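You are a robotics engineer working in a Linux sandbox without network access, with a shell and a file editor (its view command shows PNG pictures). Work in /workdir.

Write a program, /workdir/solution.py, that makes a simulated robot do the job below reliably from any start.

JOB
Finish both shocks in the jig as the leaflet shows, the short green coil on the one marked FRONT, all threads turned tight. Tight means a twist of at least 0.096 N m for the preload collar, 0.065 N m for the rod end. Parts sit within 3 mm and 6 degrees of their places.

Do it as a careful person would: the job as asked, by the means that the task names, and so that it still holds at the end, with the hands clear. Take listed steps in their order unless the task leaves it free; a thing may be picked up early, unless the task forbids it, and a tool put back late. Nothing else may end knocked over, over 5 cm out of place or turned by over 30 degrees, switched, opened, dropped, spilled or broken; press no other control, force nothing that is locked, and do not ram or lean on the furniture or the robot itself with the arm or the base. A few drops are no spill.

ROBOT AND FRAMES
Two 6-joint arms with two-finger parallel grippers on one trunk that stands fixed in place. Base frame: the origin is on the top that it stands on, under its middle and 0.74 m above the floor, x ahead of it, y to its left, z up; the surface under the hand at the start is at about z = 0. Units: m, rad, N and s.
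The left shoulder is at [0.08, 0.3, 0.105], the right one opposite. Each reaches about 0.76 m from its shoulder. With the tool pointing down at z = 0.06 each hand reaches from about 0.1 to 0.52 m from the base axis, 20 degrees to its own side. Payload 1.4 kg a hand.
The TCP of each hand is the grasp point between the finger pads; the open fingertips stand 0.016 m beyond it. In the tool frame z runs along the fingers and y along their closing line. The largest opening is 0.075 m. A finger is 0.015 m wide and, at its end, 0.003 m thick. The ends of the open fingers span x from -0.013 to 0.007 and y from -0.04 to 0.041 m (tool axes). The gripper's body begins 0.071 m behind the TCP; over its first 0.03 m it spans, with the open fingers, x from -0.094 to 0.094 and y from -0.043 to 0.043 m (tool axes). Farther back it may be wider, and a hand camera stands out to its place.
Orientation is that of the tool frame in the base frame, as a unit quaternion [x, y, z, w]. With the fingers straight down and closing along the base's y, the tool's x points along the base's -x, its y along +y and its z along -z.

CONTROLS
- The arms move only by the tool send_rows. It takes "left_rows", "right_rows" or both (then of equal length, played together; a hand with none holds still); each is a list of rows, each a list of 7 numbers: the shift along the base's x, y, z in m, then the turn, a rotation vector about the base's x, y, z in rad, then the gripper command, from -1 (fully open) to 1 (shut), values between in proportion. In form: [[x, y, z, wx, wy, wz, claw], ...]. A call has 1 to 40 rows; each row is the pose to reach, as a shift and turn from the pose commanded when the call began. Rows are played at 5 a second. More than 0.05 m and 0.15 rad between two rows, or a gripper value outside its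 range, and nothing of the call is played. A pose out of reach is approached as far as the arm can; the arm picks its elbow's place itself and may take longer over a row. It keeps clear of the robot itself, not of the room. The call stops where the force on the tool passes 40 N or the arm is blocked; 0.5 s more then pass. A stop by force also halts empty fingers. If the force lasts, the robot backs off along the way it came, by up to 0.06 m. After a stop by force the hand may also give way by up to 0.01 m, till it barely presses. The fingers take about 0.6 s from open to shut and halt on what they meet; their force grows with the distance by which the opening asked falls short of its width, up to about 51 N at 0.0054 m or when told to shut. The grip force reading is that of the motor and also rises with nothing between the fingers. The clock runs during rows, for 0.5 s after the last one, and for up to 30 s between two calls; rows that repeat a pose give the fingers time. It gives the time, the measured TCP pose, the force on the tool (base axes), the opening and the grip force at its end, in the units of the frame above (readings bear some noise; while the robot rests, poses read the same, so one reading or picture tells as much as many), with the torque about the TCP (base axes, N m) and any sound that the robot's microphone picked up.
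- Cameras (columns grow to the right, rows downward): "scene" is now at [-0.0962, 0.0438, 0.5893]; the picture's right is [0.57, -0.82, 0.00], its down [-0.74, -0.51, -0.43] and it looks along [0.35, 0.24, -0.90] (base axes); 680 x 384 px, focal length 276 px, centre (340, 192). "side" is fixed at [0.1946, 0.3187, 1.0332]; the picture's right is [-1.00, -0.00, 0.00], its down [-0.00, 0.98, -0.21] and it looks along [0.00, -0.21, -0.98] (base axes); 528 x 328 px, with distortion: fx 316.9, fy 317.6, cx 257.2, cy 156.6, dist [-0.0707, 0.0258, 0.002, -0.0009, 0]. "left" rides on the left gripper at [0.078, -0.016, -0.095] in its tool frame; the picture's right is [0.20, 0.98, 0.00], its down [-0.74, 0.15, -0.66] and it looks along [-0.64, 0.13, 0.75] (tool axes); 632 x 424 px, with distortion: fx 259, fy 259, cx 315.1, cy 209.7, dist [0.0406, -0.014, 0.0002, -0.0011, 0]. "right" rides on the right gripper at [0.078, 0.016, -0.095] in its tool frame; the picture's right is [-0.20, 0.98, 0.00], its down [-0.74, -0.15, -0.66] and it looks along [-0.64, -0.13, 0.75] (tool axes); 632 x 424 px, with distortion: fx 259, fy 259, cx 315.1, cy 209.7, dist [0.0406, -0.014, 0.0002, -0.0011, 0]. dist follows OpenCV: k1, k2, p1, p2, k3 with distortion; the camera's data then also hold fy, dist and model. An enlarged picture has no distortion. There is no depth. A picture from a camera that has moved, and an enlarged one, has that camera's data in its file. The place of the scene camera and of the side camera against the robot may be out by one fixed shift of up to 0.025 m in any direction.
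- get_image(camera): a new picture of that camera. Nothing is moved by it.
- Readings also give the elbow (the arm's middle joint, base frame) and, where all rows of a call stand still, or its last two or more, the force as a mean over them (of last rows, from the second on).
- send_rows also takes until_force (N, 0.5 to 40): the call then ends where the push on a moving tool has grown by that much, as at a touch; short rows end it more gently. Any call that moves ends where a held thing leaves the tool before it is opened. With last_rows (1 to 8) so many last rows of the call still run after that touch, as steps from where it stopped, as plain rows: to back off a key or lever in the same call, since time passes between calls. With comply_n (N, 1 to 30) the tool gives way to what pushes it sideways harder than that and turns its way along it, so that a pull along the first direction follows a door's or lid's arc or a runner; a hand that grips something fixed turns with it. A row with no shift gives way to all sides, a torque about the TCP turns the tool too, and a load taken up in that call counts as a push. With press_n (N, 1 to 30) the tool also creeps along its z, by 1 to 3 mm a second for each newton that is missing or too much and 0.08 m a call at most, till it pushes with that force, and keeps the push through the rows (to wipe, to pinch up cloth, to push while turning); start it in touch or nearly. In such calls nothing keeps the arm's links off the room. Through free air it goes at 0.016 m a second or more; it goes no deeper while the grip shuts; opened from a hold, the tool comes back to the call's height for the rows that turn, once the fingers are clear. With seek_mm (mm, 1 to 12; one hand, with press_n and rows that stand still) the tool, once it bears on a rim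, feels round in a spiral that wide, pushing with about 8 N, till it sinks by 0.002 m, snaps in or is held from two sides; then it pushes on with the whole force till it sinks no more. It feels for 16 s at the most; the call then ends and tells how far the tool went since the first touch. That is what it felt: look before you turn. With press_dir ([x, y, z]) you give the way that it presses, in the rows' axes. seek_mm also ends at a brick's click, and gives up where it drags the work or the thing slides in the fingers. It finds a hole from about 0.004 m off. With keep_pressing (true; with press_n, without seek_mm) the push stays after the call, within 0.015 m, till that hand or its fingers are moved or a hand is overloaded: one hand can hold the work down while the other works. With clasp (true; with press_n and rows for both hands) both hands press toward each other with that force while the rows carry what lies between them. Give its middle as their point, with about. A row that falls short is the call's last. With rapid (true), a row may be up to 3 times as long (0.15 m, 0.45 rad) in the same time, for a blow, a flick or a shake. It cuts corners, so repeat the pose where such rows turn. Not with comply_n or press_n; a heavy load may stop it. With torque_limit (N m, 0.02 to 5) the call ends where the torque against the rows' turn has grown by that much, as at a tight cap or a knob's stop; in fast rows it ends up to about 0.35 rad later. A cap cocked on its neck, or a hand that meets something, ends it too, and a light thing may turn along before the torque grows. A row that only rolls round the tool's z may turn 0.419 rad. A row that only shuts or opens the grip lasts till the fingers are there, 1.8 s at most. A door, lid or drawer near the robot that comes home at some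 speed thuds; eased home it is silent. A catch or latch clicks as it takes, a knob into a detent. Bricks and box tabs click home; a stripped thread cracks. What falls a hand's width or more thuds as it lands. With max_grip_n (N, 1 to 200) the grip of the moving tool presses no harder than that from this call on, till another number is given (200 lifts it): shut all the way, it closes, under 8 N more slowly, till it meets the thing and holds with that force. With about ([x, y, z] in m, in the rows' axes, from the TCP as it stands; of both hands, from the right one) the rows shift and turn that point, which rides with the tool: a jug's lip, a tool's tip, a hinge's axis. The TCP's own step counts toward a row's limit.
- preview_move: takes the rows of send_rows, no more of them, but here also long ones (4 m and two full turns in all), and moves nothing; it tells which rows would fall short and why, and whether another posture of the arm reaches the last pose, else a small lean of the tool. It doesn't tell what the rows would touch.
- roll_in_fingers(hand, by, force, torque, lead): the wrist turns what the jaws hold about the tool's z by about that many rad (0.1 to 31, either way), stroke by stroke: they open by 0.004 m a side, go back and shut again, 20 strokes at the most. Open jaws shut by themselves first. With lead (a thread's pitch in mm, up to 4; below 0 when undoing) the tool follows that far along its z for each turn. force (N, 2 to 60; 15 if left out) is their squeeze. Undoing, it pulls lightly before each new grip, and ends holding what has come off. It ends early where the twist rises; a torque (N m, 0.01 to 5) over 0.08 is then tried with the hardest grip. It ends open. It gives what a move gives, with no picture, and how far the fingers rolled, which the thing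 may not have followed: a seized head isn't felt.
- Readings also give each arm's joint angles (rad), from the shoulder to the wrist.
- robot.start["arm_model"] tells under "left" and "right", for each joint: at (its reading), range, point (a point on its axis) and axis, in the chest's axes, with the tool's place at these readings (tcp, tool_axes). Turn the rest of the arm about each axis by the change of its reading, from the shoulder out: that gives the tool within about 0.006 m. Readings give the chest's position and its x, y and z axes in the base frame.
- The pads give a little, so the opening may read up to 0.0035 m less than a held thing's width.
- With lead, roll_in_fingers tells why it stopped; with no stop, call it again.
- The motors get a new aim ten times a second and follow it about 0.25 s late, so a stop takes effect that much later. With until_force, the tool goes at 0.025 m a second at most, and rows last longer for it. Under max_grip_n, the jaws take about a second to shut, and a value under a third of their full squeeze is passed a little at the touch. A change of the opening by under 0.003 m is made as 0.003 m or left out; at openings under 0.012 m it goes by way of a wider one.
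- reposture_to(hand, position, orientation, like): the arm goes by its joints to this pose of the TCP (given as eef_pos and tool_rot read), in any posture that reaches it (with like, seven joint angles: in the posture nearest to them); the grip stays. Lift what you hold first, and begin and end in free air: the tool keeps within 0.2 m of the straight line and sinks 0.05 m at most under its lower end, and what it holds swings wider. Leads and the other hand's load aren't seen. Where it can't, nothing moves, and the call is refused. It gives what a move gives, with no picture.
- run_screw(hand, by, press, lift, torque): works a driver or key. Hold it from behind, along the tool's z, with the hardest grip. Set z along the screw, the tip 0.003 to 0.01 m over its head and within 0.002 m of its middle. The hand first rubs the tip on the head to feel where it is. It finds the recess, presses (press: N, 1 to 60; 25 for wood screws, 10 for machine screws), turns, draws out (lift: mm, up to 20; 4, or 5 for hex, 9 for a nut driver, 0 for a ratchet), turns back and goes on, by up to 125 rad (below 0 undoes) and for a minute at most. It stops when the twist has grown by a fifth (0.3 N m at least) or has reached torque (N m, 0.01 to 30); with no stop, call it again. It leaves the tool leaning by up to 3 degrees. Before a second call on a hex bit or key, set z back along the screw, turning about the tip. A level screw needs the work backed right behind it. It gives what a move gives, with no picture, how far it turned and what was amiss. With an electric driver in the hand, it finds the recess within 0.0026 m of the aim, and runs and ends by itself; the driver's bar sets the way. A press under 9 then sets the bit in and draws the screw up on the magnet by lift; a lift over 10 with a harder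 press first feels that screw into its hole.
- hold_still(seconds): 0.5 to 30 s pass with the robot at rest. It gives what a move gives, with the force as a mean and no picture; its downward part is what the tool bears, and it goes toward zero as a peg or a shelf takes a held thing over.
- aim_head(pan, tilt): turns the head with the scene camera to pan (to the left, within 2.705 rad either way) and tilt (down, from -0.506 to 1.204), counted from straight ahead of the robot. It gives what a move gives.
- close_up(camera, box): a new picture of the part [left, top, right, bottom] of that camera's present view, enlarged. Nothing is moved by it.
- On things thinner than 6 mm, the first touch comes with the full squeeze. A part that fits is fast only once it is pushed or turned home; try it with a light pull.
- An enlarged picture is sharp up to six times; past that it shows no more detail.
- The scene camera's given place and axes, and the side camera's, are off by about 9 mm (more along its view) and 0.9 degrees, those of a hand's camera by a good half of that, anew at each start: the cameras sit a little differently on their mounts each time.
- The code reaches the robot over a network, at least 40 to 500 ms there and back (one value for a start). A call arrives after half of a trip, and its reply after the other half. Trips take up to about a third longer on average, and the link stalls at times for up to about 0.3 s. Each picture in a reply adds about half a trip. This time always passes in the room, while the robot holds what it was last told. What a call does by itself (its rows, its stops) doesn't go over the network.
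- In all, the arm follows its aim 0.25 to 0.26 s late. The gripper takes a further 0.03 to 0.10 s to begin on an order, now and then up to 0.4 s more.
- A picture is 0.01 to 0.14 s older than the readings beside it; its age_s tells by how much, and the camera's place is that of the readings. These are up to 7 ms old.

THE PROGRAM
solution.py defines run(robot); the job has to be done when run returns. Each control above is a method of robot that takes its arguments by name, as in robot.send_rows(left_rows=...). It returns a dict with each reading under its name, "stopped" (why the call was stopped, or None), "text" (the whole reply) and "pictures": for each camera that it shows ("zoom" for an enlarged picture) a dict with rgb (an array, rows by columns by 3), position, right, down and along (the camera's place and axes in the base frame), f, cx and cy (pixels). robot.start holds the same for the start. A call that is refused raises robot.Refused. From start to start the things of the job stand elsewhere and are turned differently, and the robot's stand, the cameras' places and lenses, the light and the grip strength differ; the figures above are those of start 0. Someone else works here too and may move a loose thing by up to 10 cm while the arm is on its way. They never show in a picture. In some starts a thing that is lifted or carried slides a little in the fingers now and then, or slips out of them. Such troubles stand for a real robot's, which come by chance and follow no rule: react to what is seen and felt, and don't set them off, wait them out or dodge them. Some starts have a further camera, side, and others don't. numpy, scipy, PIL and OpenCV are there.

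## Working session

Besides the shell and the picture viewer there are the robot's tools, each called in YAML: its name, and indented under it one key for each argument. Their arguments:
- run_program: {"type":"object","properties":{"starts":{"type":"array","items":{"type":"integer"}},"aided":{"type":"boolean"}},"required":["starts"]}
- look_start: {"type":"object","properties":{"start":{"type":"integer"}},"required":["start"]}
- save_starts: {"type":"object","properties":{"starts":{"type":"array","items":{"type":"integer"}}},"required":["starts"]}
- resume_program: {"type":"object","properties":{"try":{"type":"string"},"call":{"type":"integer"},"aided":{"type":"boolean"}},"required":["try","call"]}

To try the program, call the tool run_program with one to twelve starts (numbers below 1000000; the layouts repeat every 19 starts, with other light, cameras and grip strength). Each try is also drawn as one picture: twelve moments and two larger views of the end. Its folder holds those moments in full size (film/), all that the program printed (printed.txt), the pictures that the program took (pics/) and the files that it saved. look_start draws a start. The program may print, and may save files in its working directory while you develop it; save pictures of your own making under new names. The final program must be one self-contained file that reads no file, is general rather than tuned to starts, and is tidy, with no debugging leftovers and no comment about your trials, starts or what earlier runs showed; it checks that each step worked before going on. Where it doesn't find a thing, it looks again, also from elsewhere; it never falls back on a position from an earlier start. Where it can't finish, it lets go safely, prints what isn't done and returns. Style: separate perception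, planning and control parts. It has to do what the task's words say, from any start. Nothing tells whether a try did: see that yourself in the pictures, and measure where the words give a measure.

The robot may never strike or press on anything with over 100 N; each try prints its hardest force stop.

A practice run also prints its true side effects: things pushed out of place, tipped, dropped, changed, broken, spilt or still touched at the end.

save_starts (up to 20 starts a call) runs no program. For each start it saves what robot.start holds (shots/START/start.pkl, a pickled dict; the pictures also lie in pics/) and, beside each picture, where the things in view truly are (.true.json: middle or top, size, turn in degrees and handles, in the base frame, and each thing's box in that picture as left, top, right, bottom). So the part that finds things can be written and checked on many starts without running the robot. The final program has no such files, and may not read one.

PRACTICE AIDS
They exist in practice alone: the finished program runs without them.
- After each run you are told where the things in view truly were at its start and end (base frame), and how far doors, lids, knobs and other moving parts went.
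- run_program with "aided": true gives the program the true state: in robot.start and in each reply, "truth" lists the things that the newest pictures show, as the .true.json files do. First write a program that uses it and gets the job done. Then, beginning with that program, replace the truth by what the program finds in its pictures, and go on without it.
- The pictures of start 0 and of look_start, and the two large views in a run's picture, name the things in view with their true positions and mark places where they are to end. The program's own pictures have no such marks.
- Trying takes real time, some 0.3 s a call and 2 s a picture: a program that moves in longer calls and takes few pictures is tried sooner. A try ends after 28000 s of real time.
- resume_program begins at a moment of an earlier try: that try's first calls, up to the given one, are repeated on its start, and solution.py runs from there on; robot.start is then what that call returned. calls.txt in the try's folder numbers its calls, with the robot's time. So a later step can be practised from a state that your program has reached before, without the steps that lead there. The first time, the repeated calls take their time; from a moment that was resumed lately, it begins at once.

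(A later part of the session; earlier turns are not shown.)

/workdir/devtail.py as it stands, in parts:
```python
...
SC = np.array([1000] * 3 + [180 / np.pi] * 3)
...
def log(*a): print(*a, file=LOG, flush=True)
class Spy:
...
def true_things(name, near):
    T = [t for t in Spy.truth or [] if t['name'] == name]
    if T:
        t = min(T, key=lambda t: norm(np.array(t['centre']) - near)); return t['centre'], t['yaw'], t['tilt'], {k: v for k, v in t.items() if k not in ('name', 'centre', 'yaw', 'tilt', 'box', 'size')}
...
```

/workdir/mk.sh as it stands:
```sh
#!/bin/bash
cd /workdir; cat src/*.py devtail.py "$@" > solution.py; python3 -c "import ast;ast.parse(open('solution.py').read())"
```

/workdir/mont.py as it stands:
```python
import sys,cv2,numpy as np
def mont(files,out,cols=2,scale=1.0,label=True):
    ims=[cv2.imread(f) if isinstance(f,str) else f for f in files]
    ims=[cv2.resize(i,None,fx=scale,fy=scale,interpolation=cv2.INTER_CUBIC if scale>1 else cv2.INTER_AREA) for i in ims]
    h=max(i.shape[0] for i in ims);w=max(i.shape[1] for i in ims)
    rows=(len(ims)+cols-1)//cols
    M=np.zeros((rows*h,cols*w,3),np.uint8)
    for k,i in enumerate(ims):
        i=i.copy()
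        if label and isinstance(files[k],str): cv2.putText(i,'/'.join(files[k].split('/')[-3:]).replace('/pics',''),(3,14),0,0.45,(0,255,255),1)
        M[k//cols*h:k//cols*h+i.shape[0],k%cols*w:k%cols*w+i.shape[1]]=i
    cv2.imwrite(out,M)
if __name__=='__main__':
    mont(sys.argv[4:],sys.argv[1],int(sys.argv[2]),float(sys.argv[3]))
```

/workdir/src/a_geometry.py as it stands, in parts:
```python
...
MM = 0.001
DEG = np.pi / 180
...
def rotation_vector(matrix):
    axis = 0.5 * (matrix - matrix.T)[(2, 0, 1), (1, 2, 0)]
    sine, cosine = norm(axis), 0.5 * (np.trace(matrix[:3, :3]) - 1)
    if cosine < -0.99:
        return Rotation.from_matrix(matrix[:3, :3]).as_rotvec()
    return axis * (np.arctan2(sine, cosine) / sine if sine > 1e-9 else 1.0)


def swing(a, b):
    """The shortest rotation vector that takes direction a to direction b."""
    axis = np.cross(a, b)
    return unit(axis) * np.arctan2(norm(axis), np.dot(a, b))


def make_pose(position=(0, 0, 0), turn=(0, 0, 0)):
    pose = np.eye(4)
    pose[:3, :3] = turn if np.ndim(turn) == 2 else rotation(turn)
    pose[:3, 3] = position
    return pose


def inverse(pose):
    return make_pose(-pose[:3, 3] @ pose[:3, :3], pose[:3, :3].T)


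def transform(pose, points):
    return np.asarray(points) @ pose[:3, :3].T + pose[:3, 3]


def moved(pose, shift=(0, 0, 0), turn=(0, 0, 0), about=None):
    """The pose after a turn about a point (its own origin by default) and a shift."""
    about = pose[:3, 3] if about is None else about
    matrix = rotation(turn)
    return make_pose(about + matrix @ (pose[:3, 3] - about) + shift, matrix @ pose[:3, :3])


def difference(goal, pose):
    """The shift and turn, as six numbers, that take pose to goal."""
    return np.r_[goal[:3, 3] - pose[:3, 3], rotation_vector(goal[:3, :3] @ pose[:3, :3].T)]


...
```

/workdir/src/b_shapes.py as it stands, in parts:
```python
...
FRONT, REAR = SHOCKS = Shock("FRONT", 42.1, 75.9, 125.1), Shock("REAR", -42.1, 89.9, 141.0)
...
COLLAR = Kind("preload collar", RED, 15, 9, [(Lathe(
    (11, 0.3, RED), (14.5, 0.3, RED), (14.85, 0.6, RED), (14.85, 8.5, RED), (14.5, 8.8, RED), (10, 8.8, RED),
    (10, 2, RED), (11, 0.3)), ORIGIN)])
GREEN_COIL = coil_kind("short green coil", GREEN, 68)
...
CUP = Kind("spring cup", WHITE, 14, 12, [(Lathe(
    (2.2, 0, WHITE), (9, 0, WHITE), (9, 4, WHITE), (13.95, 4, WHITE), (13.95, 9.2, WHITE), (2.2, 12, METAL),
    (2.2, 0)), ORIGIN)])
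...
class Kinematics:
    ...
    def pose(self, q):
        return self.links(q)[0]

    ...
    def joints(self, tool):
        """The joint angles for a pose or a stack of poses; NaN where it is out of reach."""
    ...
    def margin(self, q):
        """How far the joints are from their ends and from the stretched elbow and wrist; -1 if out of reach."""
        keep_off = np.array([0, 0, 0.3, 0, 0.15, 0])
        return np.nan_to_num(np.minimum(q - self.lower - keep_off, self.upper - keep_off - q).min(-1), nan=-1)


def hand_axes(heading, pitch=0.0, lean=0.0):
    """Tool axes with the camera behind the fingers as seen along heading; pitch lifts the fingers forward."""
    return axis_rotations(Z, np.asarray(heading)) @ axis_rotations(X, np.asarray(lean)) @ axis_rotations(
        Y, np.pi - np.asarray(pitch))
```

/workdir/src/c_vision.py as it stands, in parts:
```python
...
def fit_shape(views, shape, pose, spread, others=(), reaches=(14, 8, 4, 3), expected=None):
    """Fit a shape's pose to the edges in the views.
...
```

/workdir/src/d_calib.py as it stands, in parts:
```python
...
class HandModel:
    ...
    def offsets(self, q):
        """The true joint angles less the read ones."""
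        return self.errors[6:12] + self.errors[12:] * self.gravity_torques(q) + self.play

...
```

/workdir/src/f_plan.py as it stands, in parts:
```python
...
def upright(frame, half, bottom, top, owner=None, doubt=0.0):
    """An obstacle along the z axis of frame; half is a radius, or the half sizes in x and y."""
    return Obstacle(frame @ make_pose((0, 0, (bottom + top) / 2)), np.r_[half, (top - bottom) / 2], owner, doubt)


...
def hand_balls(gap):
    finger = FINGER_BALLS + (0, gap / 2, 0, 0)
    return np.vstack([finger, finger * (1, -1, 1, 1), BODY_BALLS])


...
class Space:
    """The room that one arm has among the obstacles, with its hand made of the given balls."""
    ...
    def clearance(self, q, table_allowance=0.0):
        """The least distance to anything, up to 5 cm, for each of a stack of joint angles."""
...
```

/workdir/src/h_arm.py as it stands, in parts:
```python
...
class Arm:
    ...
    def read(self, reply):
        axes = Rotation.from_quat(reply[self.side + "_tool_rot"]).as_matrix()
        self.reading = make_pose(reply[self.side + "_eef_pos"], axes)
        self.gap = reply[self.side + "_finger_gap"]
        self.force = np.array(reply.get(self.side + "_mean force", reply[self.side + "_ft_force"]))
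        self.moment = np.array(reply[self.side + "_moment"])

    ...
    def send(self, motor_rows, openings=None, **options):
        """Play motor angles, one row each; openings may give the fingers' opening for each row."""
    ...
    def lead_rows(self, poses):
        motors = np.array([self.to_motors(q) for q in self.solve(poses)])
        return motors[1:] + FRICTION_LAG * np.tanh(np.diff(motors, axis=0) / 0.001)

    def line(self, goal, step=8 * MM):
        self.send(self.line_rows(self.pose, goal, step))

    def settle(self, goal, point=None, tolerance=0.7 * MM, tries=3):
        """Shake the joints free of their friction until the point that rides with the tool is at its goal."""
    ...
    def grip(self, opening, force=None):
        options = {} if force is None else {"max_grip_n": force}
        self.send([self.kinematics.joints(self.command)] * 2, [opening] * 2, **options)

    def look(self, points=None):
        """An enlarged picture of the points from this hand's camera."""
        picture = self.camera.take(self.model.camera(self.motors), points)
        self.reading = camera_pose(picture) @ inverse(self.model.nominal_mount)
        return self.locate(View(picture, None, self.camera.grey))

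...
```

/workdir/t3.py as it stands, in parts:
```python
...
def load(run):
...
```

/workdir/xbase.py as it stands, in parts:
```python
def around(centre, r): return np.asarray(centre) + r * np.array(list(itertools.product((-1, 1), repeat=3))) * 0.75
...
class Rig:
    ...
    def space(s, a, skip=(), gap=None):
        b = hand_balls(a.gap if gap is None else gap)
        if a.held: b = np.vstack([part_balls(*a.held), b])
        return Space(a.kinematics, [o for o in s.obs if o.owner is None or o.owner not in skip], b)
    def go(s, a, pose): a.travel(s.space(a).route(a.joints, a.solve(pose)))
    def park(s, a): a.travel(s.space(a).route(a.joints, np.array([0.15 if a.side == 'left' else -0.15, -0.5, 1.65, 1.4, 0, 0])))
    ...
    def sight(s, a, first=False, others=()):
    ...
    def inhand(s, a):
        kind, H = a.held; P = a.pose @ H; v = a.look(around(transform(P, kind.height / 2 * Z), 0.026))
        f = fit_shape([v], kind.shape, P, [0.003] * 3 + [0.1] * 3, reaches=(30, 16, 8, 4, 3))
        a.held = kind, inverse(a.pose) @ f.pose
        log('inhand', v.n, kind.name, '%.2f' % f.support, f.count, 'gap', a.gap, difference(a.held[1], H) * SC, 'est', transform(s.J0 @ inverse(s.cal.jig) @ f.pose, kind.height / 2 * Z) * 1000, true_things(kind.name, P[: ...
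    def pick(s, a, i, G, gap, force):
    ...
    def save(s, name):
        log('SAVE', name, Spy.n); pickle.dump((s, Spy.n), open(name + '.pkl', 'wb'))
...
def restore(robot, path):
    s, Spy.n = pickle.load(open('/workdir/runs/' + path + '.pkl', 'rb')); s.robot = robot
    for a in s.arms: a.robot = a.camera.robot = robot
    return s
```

View /workdir/v/a.jpg

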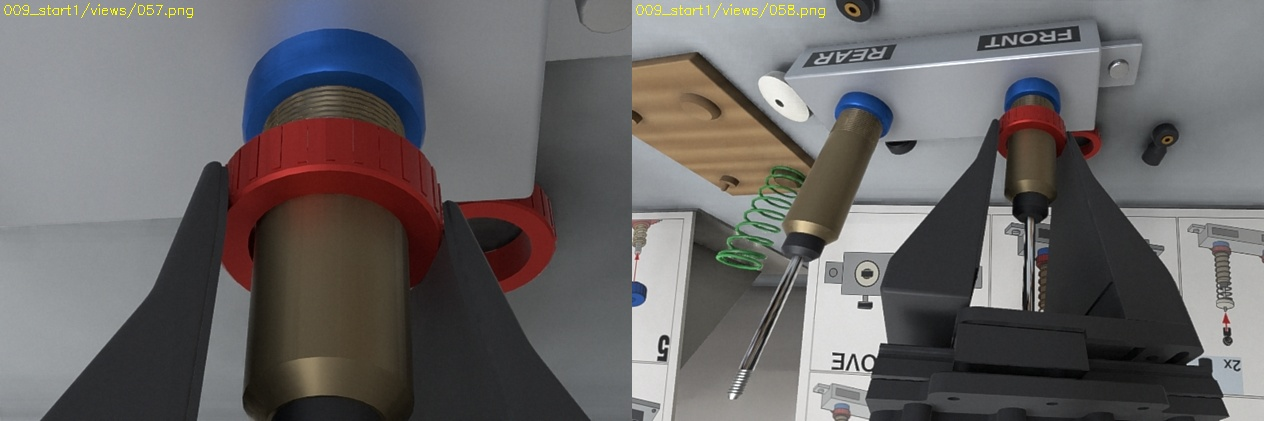

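```bash
cd /workdir && sed -i 's/    for a in s.arms: a.robot = robot/    for a in s.arms: a.robot = a.camera.robot = robot/' xbase.py && cat > x3.py <<'E'
def run(robot):
    robot = Spy(robot); s = restore(robot, '009_start1/on'); a = s.arms[0]; a.held = None
    S = lambda: s.cal.jig @ FRONT.frame
    def tool(z, hd, p=-10 * DEG):
        R = hand_axes(hd, p); return make_pose(S()[:3, 3] + (z + 5 * MM) * Z - R @ (0, 0, 12 * MM), R)
    def measure(z):
        P = S() @ make_pose((0, 0, z)); v = a.look(around(P[:3, 3], 0.03))
        f = fit_shape([v], COLLAR.shape + [(FRONT.solid, make_pose((0, 0, -z)))], P, [0.002] * 3 + [0.01] * 3, reaches=(20, 10, 5, 3))
        log('  measure', v.n, '%.2f' % f.support, difference(f.pose, P) * SC, true_things(COLLAR.name, P[:3, 3]))
    z = 0.042
    a.grip(0.040); a.settle(tool(z, 0.3), tries=1); measure(z)
    for k in range(6):
        a.grip(0, 15); log('grip', a.gap, a.force, a.moment, difference(a.pose, tool(z, 0.3)) * SC)
        a.send(a.lead_rows([tool(z - 0.002, h) for h in np.linspace(0.3, -1.0, 11)])); log('turned', a.gap, a.force, a.moment, difference(a.pose, tool(z, -1.0)) * SC)
        a.grip(0.040); a.send(a.lead_rows([tool(z, h) for h in np.linspace(-1.0, 0.3, 11)])); log('back', a.force, a.moment, difference(a.pose, tool(z, 0.3)) * SC)
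        a.settle(tool(z, 0.3), tries=1); measure(z)
    s.save('on')
E
./mk.sh xbase.py x3.py
```

```text
(no output)
```

resume_program:
  try: "009_start1"
  call: 58
  aided: true

```text
start 1: the program crashed; ended at 147 s after 35 calls; force stops 0; side effects: none; picture: runs/010_start1/film.png
truly, at the start (base frame, m): short green coil middle [0.377, -0.14, 0.042], turned -88.0 degrees; spring cup middle [0.195, -0.195, 0.006], turned 68.0 degrees; long orange coil middle [0.23, 0.157, 0.05], turned -105.0 degrees; spring cup middle [0.301, -0.079, 0.013], turned -127.0 degrees; preload collar middle [0.359, 0.075, 0.005], turned 161.0 degrees; rod end middle [0.254, -0.021, 0.006], turned 89.0 degrees; preload collar middle [0.203, 0.018, 0.005], turned -18.0 degrees; rod end middle [0.364, 0.125, 0.006], turned -104.0 degrees; stripped gear middle [0.309, -0.335, 0.02], turned -90.0 degrees; gear board middle [0.265, -0.335, 0.011], turned -90.0 degrees; peg board middle [0.34, -0.168, 0.01], turned -88.0 degrees; new gear middle [0.221, -0.335, 0.02], turned -90.0 degrees; mug middle [0.57, 0.4, 0.048], turned 130.0 degrees; leaflet middle [0.529, -0.5, 0.133], turned -90.0 degrees; leaflet middle [0.536, 0.049, 0.133], turned -94.0 degrees; peg board middle [0.187, 0.14, 0.01], turned -105.0 degrees
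truly, at the end (base frame, m): short green coil middle [0.377, -0.14, 0.042], turned -88.0 degrees; spring cup middle [0.195, -0.195, 0.006], turned 68.0 degrees; long orange coil middle [0.23, 0.157, 0.05], turned -105.0 degrees; spring cup middle [0.301, -0.079, 0.013], turned -127.0 degrees; preload collar middle [0.359, 0.075, 0.005], turned 161.0 degrees; rod end middle [0.254, -0.021, 0.006], turned 89.0 degrees; preload collar middle [0.305, 0.052, 0.04], turned 48.0 degrees; rod end middle [0.364, 0.125, 0.006], turned -104.0 degrees; peg board middle [0.187, 0.14, 0.01], turned -105.0 degrees; stripped gear middle [0.309, -0.335, 0.02], turned -90.0 degrees; new gear middle [0.221, -0.335, 0.02], turned -90.0 degrees; gear board middle [0.265, -0.335, 0.011], turned -90.0 degrees; leaflet middle [0.536, 0.049, 0.133], turned -94.0 degrees; peg board middle [0.34, -0.168, 0.01], turned -88.0 degrees; leaflet middle [0.529, -0.5, 0.133], turned -90.0 degrees; scrap tray middle [0.332, -0.67, 0.012], turned -90.0 degrees
Traceback (most recent call last):
  File "solution.py", line 1038, in run
    a.send(a.lead_rows([tool(z - 0.002, h) for h in np.linspace(0.3, -1.0, 11)])); log('turned', a.gap, a.force, a.moment, difference(a.pose, tool(z, -1.0)) * SC)
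    ~~~~~~^^^^^^^^^^^^^^^^^^^^^^^^^^^^^^^^^^^^^^^^^^^^^^^^^^^^^^^^^^^^^^^^^^^^^^^
  File "solution.py", line 834, in send
    raise Setback(f"the {self.side} arm was held up: {reply['stopped'] or 'out of reach'}")
<run_path>.Setback: the left arm was held up: stopped in row 3 (left hand): the held thing left the tool; the commanded pose is now the measured one
```

```bash
cd /workdir && cat runs/010_start1/log.txt | cut -c1-260; python3 mont.py v/a.jpg 3 0.7 $(ls runs/010_start1/views/*.png | tail -6)
```

```text
  measure 61 0.56 [-1.55  0.58  0.74  0.13 -0.15 -0.  ] ([0.305, 0.052, 0.041], -6.0, 0, {'foot_top_z': [0.036, 0.045]})
grip 0.0196 [-0.34  0.66  0.36] [-0.01 -0.03 -0.03] [-0.99  0.2   3.55 -0.01 -0.47 -0.05]
turned 0.0196 [ 2.9 -3.2  5.1] [0.   0.08 0.23] [ 1.18 -1.62  4.87 -0.5  -0.5   1.01]
back [ 5.1 -3.3  0.9] [ 0.06 -0.05 -0.05] [ 1.11 -0.82 -1.93  0.24  0.06  0.16]
  measure 67 0.52 [-1.81  0.44  1.05  0.1  -0.16  0.  ] ([0.305, 0.052, 0.041], -16.0, 0, {'foot_top_z': [0.036, 0.045]})
grip 0.0288 [ 0.91 -0.71 -0.15] [ 0.01  0.   -0.01] [-0.23  0.5  -1.75  0.33  0.19  0.15]
turned 0.0286 [ 2.1 -0.5 -0.7] [0.05 0.19 0.41] [ 0.28 -0.36 -0.77 -0.18  0.07  1.56]
back [ 3.4 -2.6  0.6] [ 0.04 -0.02 -0.02] [ 1.46 -0.13 -1.   -0.09 -0.12  0.09]
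  measure 73 0.50 [-1.83 -0.02  1.    0.12 -0.15 -0.  ] ([0.305, 0.052, 0.041], -89.0, 0, {'foot_top_z': [0.036, 0.045]})
grip 0.028 [ 2.08 -1.27  0.11] [-0.04  0.04  0.02] [-0.03  0.44 -1.31  0.24 -0.06 -0.08]
turned 0.028 [1.2 0.7 0.8] [-0.07  0.24  0.33] [ 0.3  -0.28  0.02 -0.21  0.12  1.05]
back [ 3.3 -3.2  0.7] [ 0.04  0.02 -0.02] [ 1.5  -0.4  -0.4   0.03 -0.21 -0.17]
  measure 79 0.53 [-2.    0.14  0.95  0.07 -0.17  0.  ] ([0.305, 0.052, 0.04], -162.0, 0, {'foot_top_z': [0.036, 0.045]})
grip 0.0286 [ 1.4  -1.04  0.08] [-0.02  0.01 -0.03] [ 0.    0.24 -0.11  0.23 -0.06 -0.19]
turned 0.0286 [ 2.  -0.9  0.4] [-0.17  0.2   0.27] [ 0.46 -0.9   1.02 -0.29  0.29  0.82]
back [-0.5  0.1 -0.9] [ 0.   -0.04 -0.08] [ 0.7  -0.64  0.12 -0.28 -0.28  0.09]
  measure 85 0.53 [-1.7   0.19  1.01  0.11 -0.16 -0.  ] ([0.305, 0.052, 0.04], 125.0, 0, {'foot_top_z': [0.036, 0.045]})
grip 0.028 [ 0.87 -0.89  0.03] [ 0.04  0.01 -0.01] [ 0.05  0.81  0.17  0.14 -0.08  0.04]
turned 0.028 [ 3.1 -3.1  2.9] [-0.06  0.09  0.13] [ 0.33 -0.3   1.56 -0.52  0.19  0.31]
back [-0.7  1.  -1. ] [-0.01  0.03  0.04] [ 0.62 -0.86  0.06 -0.33 -0.06  0.1 ]
  measure 91 0.56 [-1.28  0.49  1.03  0.11 -0.16  0.  ] ([0.305, 0.052, 0.04], 47.0, 0, {'foot_top_z': [0.035, 0.044]})
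grip 0.0286 [ 0.76 -0.36  0.01] [ 0.01 -0.02 -0.01] [-0.02  0.41  0.74  0.02 -0.1  -0.06]
  !! 93 send_rows stopped in row 3 (left hand): the held thing left the tool; the commanded pose is now the measured one ['stopped in row 3 (left hand): the held thing left the tool; the commanded pose is now the measured one']
```

View /workdir/v/a.jpg

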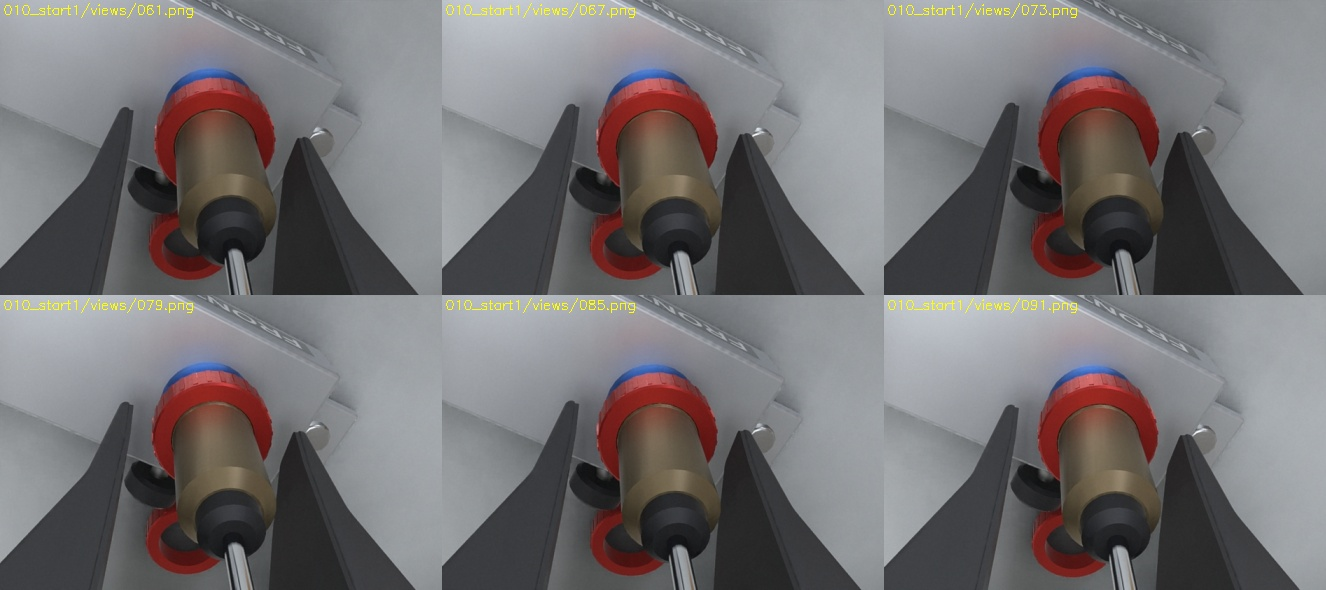

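```bash
cd /workdir && cat > x3.py <<'E'
def run(robot):
    robot = Spy(robot); s = restore(robot, '009_start1/on'); a = s.arms[0]; a.held = None
    S = lambda: s.cal.jig @ FRONT.frame
    def tool(z, hd, p=-10 * DEG):
        R = hand_axes(hd, p); return make_pose(S()[:3, 3] + (z + 5 * MM) * Z - R @ (0, 0, 12 * MM), R)
    def measure(z):
        P = S() @ make_pose((0, 0, z)); v = a.look(around(P[:3, 3], 0.03))
        log('  measure', v.n, true_things(COLLAR.name, P[:3, 3]))
    z = 0.034
    a.grip(0.040); a.settle(tool(z, 0.3), tries=2); s.sight(a); a.settle(tool(z, 0.3), tries=2); measure(z)
    for k in range(24):
        F = 6 if k < 17 else 10 if k < 19 else 15 if k < 21 else 25 if k < 22 else 50
        a.grip(0, F); log(k, 'grip', F, a.gap, Spy.last['left_finger_force'], a.force, a.moment, difference(a.pose, tool(z, 0.3)) * SC)
        try: a.send(a.lead_rows([tool(z, h) for h in np.linspace(0.3, -1.2, 12)]))
        except Setback as e: pass
        log('  turned', a.gap, a.force, a.moment, difference(a.pose, tool(z, -1.2)) * SC, (a.kinematics.joints(a.command) - a.motors) * 1000)
        a.grip(0.040); a.send(a.lead_rows([a.pose] + [tool(z, h) for h in np.linspace(rotation_vector(a.pose[:3,:3] @ hand_axes(0, -10 * DEG).T)[2], 0.3, 13)[1:]]))
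        measure(z)
        s.save('k%d' % k)
E
./mk.sh xbase.py x3.py
```

```text
(no output)
```

resume_program:
  try: "009_start1"
  call: 58
  aided: true

```text
start 1: the program crashed; ended at 105 s after 14 calls; force stops 0; side effects: sj collar rear is still touched; picture: runs/011_start1/film.png
truly, at the start (base frame, m): short green coil middle [0.377, -0.14, 0.042], turned -88.0 degrees; spring cup middle [0.195, -0.195, 0.006], turned 68.0 degrees; long orange coil middle [0.23, 0.157, 0.05], turned -105.0 degrees; spring cup middle [0.301, -0.079, 0.013], turned -127.0 degrees; preload collar middle [0.359, 0.075, 0.005], turned 161.0 degrees; rod end middle [0.254, -0.021, 0.006], turned 89.0 degrees; preload collar middle [0.203, 0.018, 0.005], turned -18.0 degrees; rod end middle [0.364, 0.125, 0.006], turned -104.0 degrees; stripped gear middle [0.309, -0.335, 0.02], turned -90.0 degrees; gear board middle [0.265, -0.335, 0.011], turned -90.0 degrees; peg board middle [0.34, -0.168, 0.01], turned -88.0 degrees; new gear middle [0.221, -0.335, 0.02], turned -90.0 degrees; mug middle [0.57, 0.4, 0.048], turned 130.0 degrees; leaflet middle [0.529, -0.5, 0.133], turned -90.0 degrees; leaflet middle [0.536, 0.049, 0.133], turned -94.0 degrees; peg board middle [0.187, 0.14, 0.01], turned -105.0 degrees
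truly, at the end (base frame, m): short green coil middle [0.377, -0.14, 0.042], turned -88.0 degrees; spring cup middle [0.195, -0.195, 0.006], turned 68.0 degrees; long orange coil middle [0.23, 0.157, 0.05], turned -105.0 degrees; spring cup middle [0.301, -0.079, 0.013], turned -127.0 degrees; preload collar middle [0.359, 0.075, 0.005], turned 161.0 degrees; rod end middle [0.254, -0.021, 0.006], turned 89.0 degrees; preload collar middle [0.305, 0.052, 0.041], turned -71.0 degrees; rod end middle [0.364, 0.125, 0.006], turned -104.0 degrees; peg board middle [0.187, 0.14, 0.01], turned -105.0 degrees; stripped gear middle [0.309, -0.335, 0.02], turned -90.0 degrees; new gear middle [0.221, -0.335, 0.02], turned -90.0 degrees; gear board middle [0.265, -0.335, 0.011], turned -90.0 degrees; leaflet middle [0.536, 0.049, 0.133], turned -94.0 degrees; peg board middle [0.34, -0.168, 0.01], turned -88.0 degrees; leaflet middle [0.529, -0.5, 0.133], turned -90.0 degrees; scrap tray middle [0.332, -0.67, 0.012], turned -90.0 degrees
Traceback (most recent call last):
  File "solution.py", line 1038, in run
    try: a.send(a.lead_rows([tool(z, h) for h in np.linspace(0.3, -1.2, 12)]))
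         ~~~~~~^^^^^^^^^^^^^^^^^^^^^^^^^^^^^^^^^^^^^^^^^^^^^^^^^^^^^^^^^^^^^^^
  File "solution.py", line 827, in send
    reply = self.robot.send_rows(**{self.side + "_rows": rows}, **options)
  File "solution.py", line 912, in f
    r = getattr(s.rb, name)(**k); Spy.n += 1
Refused: row 1 steps farther than a row can; nothing moved
```

```bash
cd /workdir && grep -v SAVE runs/011_start1/log.txt | cut -c1-200 | sed 's/foot_top_z//'
```

```text
sight 62 left 0.56 101 [-1.08  1.   -0.28  0.16 -0.   -0.13] tool [ 0.86 -0.88  0.07 -0.23 -0.07  0.14]
  measure 65 ([0.305, 0.052, 0.041], -6.0, 0, {'': [0.036, 0.045]})
0 grip 6 0.0291 4.4 [ 0.5  -0.16  0.45] [0.05 0.02 0.01] [ 0.32 -0.59 -0.03 -0.03 -0.03 -0.07]
  turned 0.0283 [10.2 -7.7  5.1] [0.42 1.65 2.24] [ 1.41 -3.05  1.16 -1.61 -0.64 12.43] [-41.45  -6.27  21.39   0.62 -44.32 180.86]
  measure 70 ([0.305, 0.052, 0.041], -71.0, 0, {'': [0.036, 0.045]})
1 grip 6 0.0291 5.3 [ 1.53 -1.28 -0.26] [0.   0.   0.01] [ 0.26  0.1  -4.22  0.29  0.27  0.26]
```

```bash
cd /workdir && cat > ld.py <<'E'
import sys,types,os
exec(open('/workdir/dv.py').read())
exec(open('/workdir/xbase.py').read())
def loadrig(p):
    m=types.ModuleType('<run_path>');m.__dict__.update(globals());sys.modules['<run_path>']=m
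    return pickle.load(open('/workdir/runs/'+p+'.pkl','rb'))[0]
E
cat > t9.py <<'E'
exec(open('ld.py').read())
s=loadrig('009_start1/on')
hs=np.arange(-2.0,2.01,0.2)
print('          ',hs)
for a in s.arms:
  a.held=None
  for k in SHOCKS:
    for p in (-15,-10,-6,0,30,45):
        S=s.cal.jig@k.frame
        P=np.array([make_pose(S[:3,3]+0.039*Z-hand_axes(h,p*DEG)@(0,0,.012),hand_axes(h,p*DEG)) for h in hs])
        q=a.kinematics.joints(P);m=a.margin(q);sp=Space(a.kinematics,[o for o in s.obs if o.owner is None or o.owner in SHOCKS],hand_balls(0.04))
        c=sp.clearance(np.nan_to_num(q))*1000
        print(a.side[0],k.name[0],'%3d'%p,' '.join('%4.0f'%x if mm>0 else '   .' for x,mm in zip(c,m)))
E
python3 t9.py; python3 mont.py v/a.jpg 3 0.9 $(ls runs/011_start1/film/* | tail -6)
```

```text
           [-2.  -1.8 -1.6 -1.4 -1.2 -1.  -0.8 -0.6 -0.4 -0.2 -0.   0.2  0.4  0.6  0.8  1.   1.2  1.4  1.6  1.8  2. ]
l F -15  -17  -12  -23  -20  -11  -13    2   10   10   10   10    9    9    9    9    9    9    9    .    .    .
l F -10  -12   -9  -12  -11  -13  -11    1   10   10   10   10    9    9    9    9    9    9    9    .    .    .
l F  -6   -8   -7   -9   -6   -8   -8    1    4    4    4    4    5    5    5    5    5    5    .    .    .    .
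l F   0   -9   -9   -9  -10  -10   -5   -3   -3   -3   -3   -3   -3   -3   -3   -2   -2   -2    .    .    .    .
l F  30    7    8    8    8    8    8    8    8    8    8    8    8    7    7    7    7    .    .    .    .    .
l F  45    8    8    8    8    8    8    8    8    8    8    8    8    8    8    8    .    .    .    .    .    .
l R -15    9    9    .    .    .    .    .    .    .    .   10    9    9    9    8   -4  -12    .    .    .    .
l R -10    9   10   10   10    .    .    .   10   10   10   10    9    9    9    9   -4  -11    .    .    .    .
l R  -6    3    3    3    3    3    3    3    3    3    3    3    3    4    4    4   -1   -9    .    .    .    .
l R   0   -6   -6   -7   -7   -7   -7   -7   -7   -7   -7   -6   -6   -6   -6   -6   -6    .    .    .    .    .
l R  30   -5   -5   -5   -5   -5   -5   -5   -5   -5   -5   -5   -5   -5   -5   -4    .    .    .    .    .    .
l R  45    1    6    4    7    4    1    7    8    8    8    8    8    8    8    .    .    .    .    .    .    .
r F -15    .    .    .    .  -11  -13    2   10   10   10    .    .    .    .    .    .    .    .    .    .    .
r F -10    .    .    .    .  -13  -11    1   10   10   10    .    .    .    .    .    .    .    .    .    .    .
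r F  -6    .    .    .    .   -8   -8    1    4    4    4    4    .    .    .    .    .    .    .    .    6    6
r F   0    .    .    .    .  -10   -5   -3   -3   -3   -3   -3   -3   -3   -3   -2   -2   -2   -2   -2   -2   -2
r F  30    .    .    .    .    .    .    8    8    8    8    8    8    7    7    7    7    7    4   -6    3    7
r F  45    .    .    .    .    .    .    .    8    8    8    8    8    8    8    8    4    3    1   -2   -0    3
r R -15    .    .    .   10   10   10   10   10   10   10   10    9    .    .    .    .    .  -13  -12  -13  -12
r R -10    .    .    .   10   10    9    9   10   10   10   10    9    9    9    9   -4  -11   -6   -5   -6  -11
r R  -6    .    .    .    3    3    3    3    3    3    3    3    3    4    4    4   -1   -9   -6   -7   -6   -9
r R   0    .    .    .    .   -7   -7   -7   -7   -7   -7   -6   -6   -6   -6   -6   -6   -9   -6   -5   -5   -9
r R  30    .    .    .    .    .   -5   -5   -5   -5   -5   -5   -5   -5   -5   -4   -4   -4   -4   -4   -4   -4
r R  45    .    .    .    .    .    .    7    8    8    8    8    8    8    8    8    8    8    8    8    8    8
```

View /workdir/v/a.jpg

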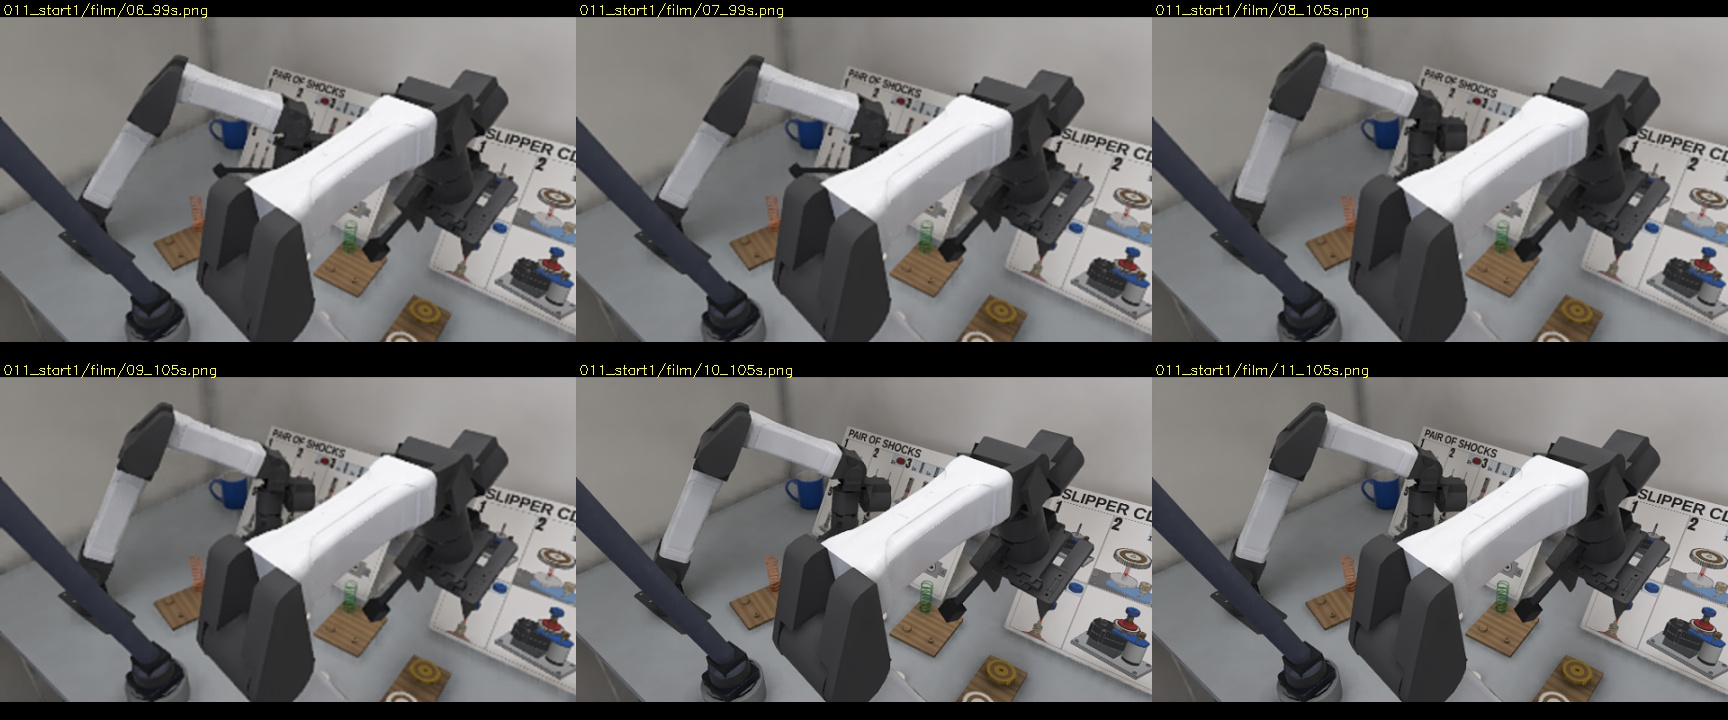

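```bash
cd /workdir && cat > x3.py <<'E'
def run(robot):
    robot = Spy(robot); s = restore(robot, '009_start1/on'); a = s.arms[0]; a.held = None
    S = lambda: s.cal.jig @ FRONT.frame
    def tool(z, hd, p=-10 * DEG):
        R = hand_axes(hd, p); return make_pose(S()[:3, 3] + (z + 5 * MM) * Z - R @ (0, 0, 12 * MM), R)
    def measure(z):
        P = S() @ make_pose((0, 0, z)); v = a.look(around(P[:3, 3], 0.03)); t = true_things(COLLAR.name, P[:3, 3])
        log('  measure', v.n, t[1], t[3]['foot_top_z'])
    z = 0.034; h0, h1 = 1.1, -0.6
    a.grip(0.040); a.settle(tool(z, 0.), tries=1); a.send(a.lead_rows([tool(z, h) for h in np.linspace(0, h0, 14)])); s.sight(a); a.settle(tool(z, h0), tries=2); measure(z)
    for k in range(20):
        F = 6 if k < 14 else 10 if k < 16 else 15 if k < 17 else 25 if k < 18 else 50
        a.grip(0, F); g = a.gap, Spy.last['left_finger_force']
        try: a.send(a.lead_rows([tool(z, h) for h in np.linspace(h0, h1, 14)]))
        except Setback as e: pass
        log(k, F, g, a.force, a.moment, difference(a.pose, tool(z, h1))[:3] * 1000, ((a.kinematics.joints(a.command) - a.motors) * 1000).round())
        a.grip(0.040); a.send(a.lead_rows([tool(z, h) for h in np.linspace(rotation_vector(a.kinematics.pose(a.kinematics.joints(a.command)+a.model.offsets(a.motors))[:3,:3] @ hand_axes(0, -10 * DEG).T)[2], h0, 14)]))
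        measure(z)
        s.save('k%d' % k)
E
./mk.sh xbase.py x3.py
```

```text
(no output)
```

resume_program:
  try: "009_start1"
  call: 58
  aided: true

```text
start 1: the program ran to its end; ended at 296 s after 107 calls; force stops 0; side effects: none; picture: runs/012_start1/film.png
truly, at the start (base frame, m): short green coil middle [0.377, -0.14, 0.042], turned -88.0 degrees; spring cup middle [0.195, -0.195, 0.006], turned 68.0 degrees; long orange coil middle [0.23, 0.157, 0.05], turned -105.0 degrees; spring cup middle [0.301, -0.079, 0.013], turned -127.0 degrees; preload collar middle [0.359, 0.075, 0.005], turned 161.0 degrees; rod end middle [0.254, -0.021, 0.006], turned 89.0 degrees; preload collar middle [0.203, 0.018, 0.005], turned -18.0 degrees; rod end middle [0.364, 0.125, 0.006], turned -104.0 degrees; stripped gear middle [0.309, -0.335, 0.02], turned -90.0 degrees; gear board middle [0.265, -0.335, 0.011], turned -90.0 degrees; peg board middle [0.34, -0.168, 0.01], turned -88.0 degrees; new gear middle [0.221, -0.335, 0.02], turned -90.0 degrees; mug middle [0.57, 0.4, 0.048], turned 130.0 degrees; leaflet middle [0.529, -0.5, 0.133], turned -90.0 degrees; leaflet middle [0.536, 0.049, 0.133], turned -94.0 degrees; peg board middle [0.187, 0.14, 0.01], turned -105.0 degrees
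truly, at the end (base frame, m): short green coil middle [0.377, -0.14, 0.042], turned -88.0 degrees; spring cup middle [0.195, -0.195, 0.006], turned 68.0 degrees; long orange coil middle [0.23, 0.157, 0.05], turned -105.0 degrees; spring cup middle [0.301, -0.079, 0.013], turned -127.0 degrees; preload collar middle [0.359, 0.075, 0.005], turned 161.0 degrees; rod end middle [0.254, -0.021, 0.006], turned 89.0 degrees; preload collar middle [0.305, 0.052, 0.037], turned -6.0 degrees; rod end middle [0.364, 0.125, 0.006], turned -104.0 degrees; peg board middle [0.187, 0.14, 0.01], turned -105.0 degrees; stripped gear middle [0.309, -0.335, 0.02], turned -90.0 degrees; new gear middle [0.221, -0.335, 0.02], turned -90.0 degrees; gear board middle [0.265, -0.335, 0.011], turned -90.0 degrees; leaflet middle [0.536, 0.049, 0.133], turned -94.0 degrees; peg board middle [0.34, -0.168, 0.01], turned -88.0 degrees; leaflet middle [0.529, -0.5, 0.133], turned -90.0 degrees; scrap tray middle [0.332, -0.67, 0.012], turned -90.0 degrees
```

```bash
cd /workdir && grep -v SAVE runs/012_start1/log.txt | cut -c1-200 | sed 's/foot_top_z//'
```

```text
sight 62 left 0.64 80 [ 0.2   0.36 -0.56  0.17 -0.31 -0.08] tool [-0.01 -0.24  0.17 -0.13  0.13  0.04]
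  measure 65 -6.0 [0.036, 0.045]
0 6 (0.0286, 8.7) [-1.5  0.8  0.2] [ 0.02 -0.02  0.08] [-0.55 -0.25 -1.29] [ -7.  -0.  -4.   6. -16.   6.]
  measure 70 -104.0 [0.036, 0.045]
1 6 (0.0283, 6.6) [0.2 0.1 0.3] [-0.05  0.02  0.05] [-1.04  0.12 -0.35] [ -6.   1.  -3.   1. -13.   8.]
  measure 75 160.0 [0.036, 0.045]
2 6 (0.0286, 7.1) [-3.7  4.1 -0.3] [-0.08 -0.02  0.02] [ 0.19 -0.61 -0.31] [ -5.  -1.   2.   2. -11.   4.]
  measure 80 70.0 [0.035, 0.044]
3 6 (0.0288, 7.8) [-3.8  3.9 -0.5] [-0.06  0.    0.06] [ 0.16 -0.52 -0.6 ] [ -7.  -2.   1.   2. -14.   6.]
  measure 85 -20.0 [0.035, 0.044]
4 6 (0.0288, 7.3) [-3.7  4.9 -0.5] [-0.09 -0.01  0.02] [ 0.25 -0.69 -0.26] [ -7.   2.  -2.   6. -13.   7.]
  measure 90 -110.0 [0.035, 0.044]
5 6 (0.0288, 6.8) [-3.3  3.3 -0.5] [-0.05 -0.09  0.04] [-0.45 -0.23 -0.11] [ -6.   3.  -4.   4. -13.   7.]
  measure 95 160.0 [0.035, 0.044]
6 6 (0.0288, 6.9) [-2.1  3.3  0.3] [-0.03 -0.01  0.05] [-0.46 -0.42 -0.27] [ -7.   6.  -8.   9. -15.   7.]
  measure 100 70.0 [0.034, 0.043]
7 6 (0.0288, 7.4) [-2.7  2.5  0.5] [-0.01 -0.03  0.08] [-0.37 -0.04 -0.35] [ -8.   5.  -7.   8. -16.   2.]
  measure 105 -20.0 [0.034, 0.043]
8 6 (0.0288, 7.5) [ 0.3 -0.5 -0.8] [-0.01 -0.04  0.08] [-0.15 -0.51 -0.36] [ -6.   4.  -5.   8. -13.   7.]
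  measure 110 -110.0 [0.034, 0.043]
9 6 (0.0288, 6.9) [-3.1  3.1  0.4] [-0.06  0.01  0.05] [-0.44 -0.32 -0.44] [ -5.   4.  -6.   8. -12.   5.]
  measure 115 160.0 [0.034, 0.043]
10 6 (0.0288, 7.2) [0.4 0.4 0.9] [-0.02  0.05  0.05] [-0.03 -0.6  -0.14] [ -5.   2.  -2.   5. -12.   4.]
  measure 120 70.0 [0.033, 0.042]
11 6 (0.0288, 7.3) [-2.7  2.9 -0.4] [-0.07 -0.01  0.05] [-0.32 -0.23  0.2 ] [ -5.   2.  -1.   2. -11.   5.]
  measure 125 -21.0 [0.033, 0.042]
12 6 (0.0288, 7.2) [-2.5  3.8 -0.1] [-0.06  0.03  0.05] [-0.1  -0.42 -0.08] [-4. -1.  2.  0. -9.  3.]
  measure 130 -111.0 [0.033, 0.042]
13 6 (0.0288, 7.4) [-4.4  4.5 -0.3] [-0.12  0.02  0.04] [ 0.12 -0.1  -0.75] [ -7.   4.  -7.   9. -13.   4.]
  measure 135 160.0 [0.033, 0.042]
14 10 (0.0286, 13.8) [-1.   1.7  0.2] [-0.03  0.05  0.05] [-0.15 -0.42 -0.62] [ -6.   1.  -3.   5. -13.   7.]
  measure 140 68.0 [0.032, 0.041]
15 10 (0.0288, 8.4) [-3.5  4.1  0.6] [ 0.   -0.04  0.05] [ 0.38 -0.87  1.01] [ -5.   5.   0.   4. -10.   7.]
  measure 145 5.0 [0.032, 0.041]
16 15 (0.0286, 13.4) [-2.   3.5 -1.4] [-0.06 -0.01  0.15] [-0.11 -0.5   1.27] [ -9.  11.  -8.   9. -15.  16.]
  measure 150 -6.0 [0.032, 0.041]
  !! 152 send_rows stopped in row 11 (left hand): the held thing left the tool; the commanded pose is now the measured one ['stopped in row 11 (left hand): the held thing left the tool; the commanded 
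17 25 (0.0283, 21.3) [1.1 0.3 0.5] [ 0.02 -0.06  0.  ] [21.72 -5.1  -0.77] [0. 0. 0. 0. 0. 0.]
  measure 155 -6.0 [0.032, 0.041]
18 50 (0.0283, 55.2) [-2.6  4.3  0.1] [-0.13 -0.05  0.6 ] [-1.11 -0.36 -0.43] [-12.   0.  -2.  -0. -15.  59.]
  measure 160 -6.0 [0.032, 0.041]
19 50 (0.0283, 55.3) [-2.2  2.9 -0.3] [-0.15 -0.01  0.57] [-1.53 -0.14 -0.08] [-11.   7. -11.   6. -12.  61.]
  measure 165 -6.0 [0.032, 0.041]
```

```bash
cd /workdir
cat >> xbase.py <<'E'
def grasp(P, spin, theta, h, g=(0, 0, 11.5 * MM)):
    R = hand_axes(spin, theta); return P @ make_pose(h * Z - R @ g, R)
def best_spin(s, a, Ps, theta, h, g, gap, skip=(), spins=np.arange(-np.pi, np.pi, 0.1)):
    sp = s.space(a, skip, gap); sc = np.full(len(spins), 9.0)
    for P in Ps:
        q = a.kinematics.joints(np.array([grasp(P, x, theta, h, g) for x in spins])); m = a.margin(q)
        sc = np.minimum(sc, np.where(m > 0.03, np.minimum(sp.clearance(np.nan_to_num(q), 0.008), 0.012) * 100 + np.minimum(m, 0.6), -9))
    log('spin', a.side, theta / DEG, spins[sc.argmax()], sc.max()); return spins[sc.argmax()]
E
cat > x4.py <<'E'
def run(robot):
    robot = Spy(robot); s = restore(robot, '012_start1/k19'); l, a = s.arms
    l.line(moved(l.pose, 0.07 * Z)); s.park(l)
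    i = [i for i, p in enumerate(s.parts) if p[0] is GREEN_COIL][0]; P = s.parts[i][1]
    th, h, g = 35 * DEG, 0.045, np.array([-3, 0, 4]) * MM
    G = grasp(P, best_spin(s, a, [P], th, h, g, 0.045, [i]), th, h, g)
    s.go(a, moved(G, 0.06 * Z)); a.look(around(transform(P, 0.034 * Z), 0.06)); a.opening = 0.045
    a.settle(G); a.look(around(transform(P, 0.034 * Z), 0.05)); a.grip(0, 12); log('gap', a.gap)
    a.held = GREEN_COIL, inverse(a.pose) @ P; s.obs = [o for o in s.obs if o.owner != i]
    a.line(moved(G, 0.05 * Z)); a.look(around(transform(P, 0.084 * Z), 0.05)); log(true_things(GREEN_COIL.name, P[:3, 3]))
    S = lambda z: s.cal.jig @ FRONT.frame @ make_pose((0, 0, z))
    sp = best_spin(s, a, [S(0.135), S(0.041)], th, h, g, 0.045, [FRONT])
    T = lambda z, d=(0, 0, 0): moved(grasp(S(z), sp, th, h, g), d)
    s.go(a, T(0.14)); s.sight(a); a.settle(T(0.092), tries=1); s.sight(a); a.settle(T(0.086), tries=1); a.look(around(transform(S(0.086), 0.034 * Z), 0.05)); log(true_things(GREEN_COIL.name, P[:3, 3]))
    a.send(a.lead_rows([a.pose] + [T(z * MM, r * MM * np.array([np.cos(t), np.sin(t), 0])) for t, r, z in zip(np.arange(12) * 1.2, (1, 2, 2, 2, 2, 2, 2, 2, 2, 1.5, 1, 0), np.linspace(82, 66, 12))]))
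    log('wiggle', difference(a.pose, T(0.066)) * SC, a.force)
    a.line(T(0.042), 5 * MM); log('down', difference(a.pose, T(0.042)) * SC, a.force, (a.kinematics.joints(a.command) - a.motors) * 1000)
    a.grip(0.045); a.held = None; a.look(around(transform(S(0.042), 0.034 * Z), 0.06)); log(true_things(GREEN_COIL.name, P[:3, 3]))
    a.line(moved(a.pose, -0.05 * a.pose[:3, 2])); s.obs.append(upright(S(0), 0.014, 0, 0.117, FRONT)); s.sight(a); s.save('coil')
    i = min((i for i, p in enumerate(s.parts) if p[0] is CUP), key=lambda i: s.parts[i][1][0, 3]); P = s.parts[i][1]
    th, h, g = 20 * DEG, 6.6 * MM, np.array([0, 0, 12.5]) * MM
    sp = best_spin(s, a, [P], th, h, g, 0.042, [i])
    s.pick(a, i, lambda P: grasp(P, sp, th, h, g), 0.042, 25); s.save('cupheld')
    sp = best_spin(s, a, [S(0.135), S(0.105)], th, h, g, 0.045, [FRONT])
    def T(z, d=(0, 0, 0)):
        P = grasp(S(z), sp, th, h, g); P = moved(P, turn=swing((P @ a.held[1])[:3, 2], Z))
        return moved(P, S(z)[:3, 3] + d - (P @ a.held[1])[:3, 3])
    s.go(a, T(0.14)); s.sight(a); s.inhand(a); a.settle(T(0.128)); s.sight(a); a.settle(T(0.127)); s.inhand(a); s.sp = sp; s.save('cupabove')
    a.send(a.lead_rows([T(z * MM) for z in (127, 125, 123, 121, 119)])); log('down', difference(a.pose, T(0.119)) * SC, a.force)
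    a.send(a.lead_rows([T(0.121)] + [T(z * MM, r * MM * np.array([np.cos(t), np.sin(t), 0])) for t, r, z in zip(np.arange(12) * 1.2, (1, 1, 1, 1, 1.5, 2, 2, 2, 2, 1.5, 1, 0), np.linspace(119, 117, 12))]))
    log('wiggle', difference(a.pose, T(0.117)) * SC, a.force); s.inhand(a); s.save('cupon')
E
./mk.sh xbase.py x4.py
```

```text
(no output)
```

resume_program:
  try: "012_start1"
  call: 165
  aided: true

```text
start 1: the program ran to its end; ended at 377 s after 44 calls; force stops 0; side effects: sj cup front is still touched; picture: runs/013_start1/film.png
truly, at the start (base frame, m): short green coil middle [0.377, -0.14, 0.042], turned -88.0 degrees; spring cup middle [0.195, -0.195, 0.006], turned 68.0 degrees; long orange coil middle [0.23, 0.157, 0.05], turned -105.0 degrees; spring cup middle [0.301, -0.079, 0.013], turned -127.0 degrees; preload collar middle [0.359, 0.075, 0.005], turned 161.0 degrees; rod end middle [0.254, -0.021, 0.006], turned 89.0 degrees; preload collar middle [0.203, 0.018, 0.005], turned -18.0 degrees; rod end middle [0.364, 0.125, 0.006], turned -104.0 degrees; stripped gear middle [0.309, -0.335, 0.02], turned -90.0 degrees; gear board middle [0.265, -0.335, 0.011], turned -90.0 degrees; peg board middle [0.34, -0.168, 0.01], turned -88.0 degrees; new gear middle [0.221, -0.335, 0.02], turned -90.0 degrees; mug middle [0.57, 0.4, 0.048], turned 130.0 degrees; leaflet middle [0.529, -0.5, 0.133], turned -90.0 degrees; leaflet middle [0.536, 0.049, 0.133], turned -94.0 degrees; peg board middle [0.187, 0.14, 0.01], turned -105.0 degrees
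truly, at the end (base frame, m): short green coil middle [0.305, 0.052, 0.075], turned -143.0 degrees; spring cup middle [0.306, 0.056, 0.131], turned -176.0 degrees; long orange coil middle [0.23, 0.157, 0.05], turned -105.0 degrees; spring cup middle [0.301, -0.079, 0.013], turned -127.0 degrees; preload collar middle [0.359, 0.075, 0.005], turned 161.0 degrees; rod end middle [0.254, -0.021, 0.006], turned 89.0 degrees; preload collar middle [0.305, 0.052, 0.037], turned -6.0 degrees; rod end middle [0.364, 0.125, 0.006], turned -104.0 degrees; peg board middle [0.187, 0.14, 0.01], turned -105.0 degrees; leaflet middle [0.536, 0.049, 0.133], turned -94.0 degrees; peg board middle [0.34, -0.168, 0.01], turned -88.0 degrees; mug middle [0.57, 0.4, 0.048], turned 130.0 degrees; stripped gear middle [0.309, -0.335, 0.02], turned -90.0 degrees; gear board middle [0.265, -0.335, 0.011], turned -90.0 degrees; new gear middle [0.221, -0.335, 0.02], turned -90.0 degrees
```

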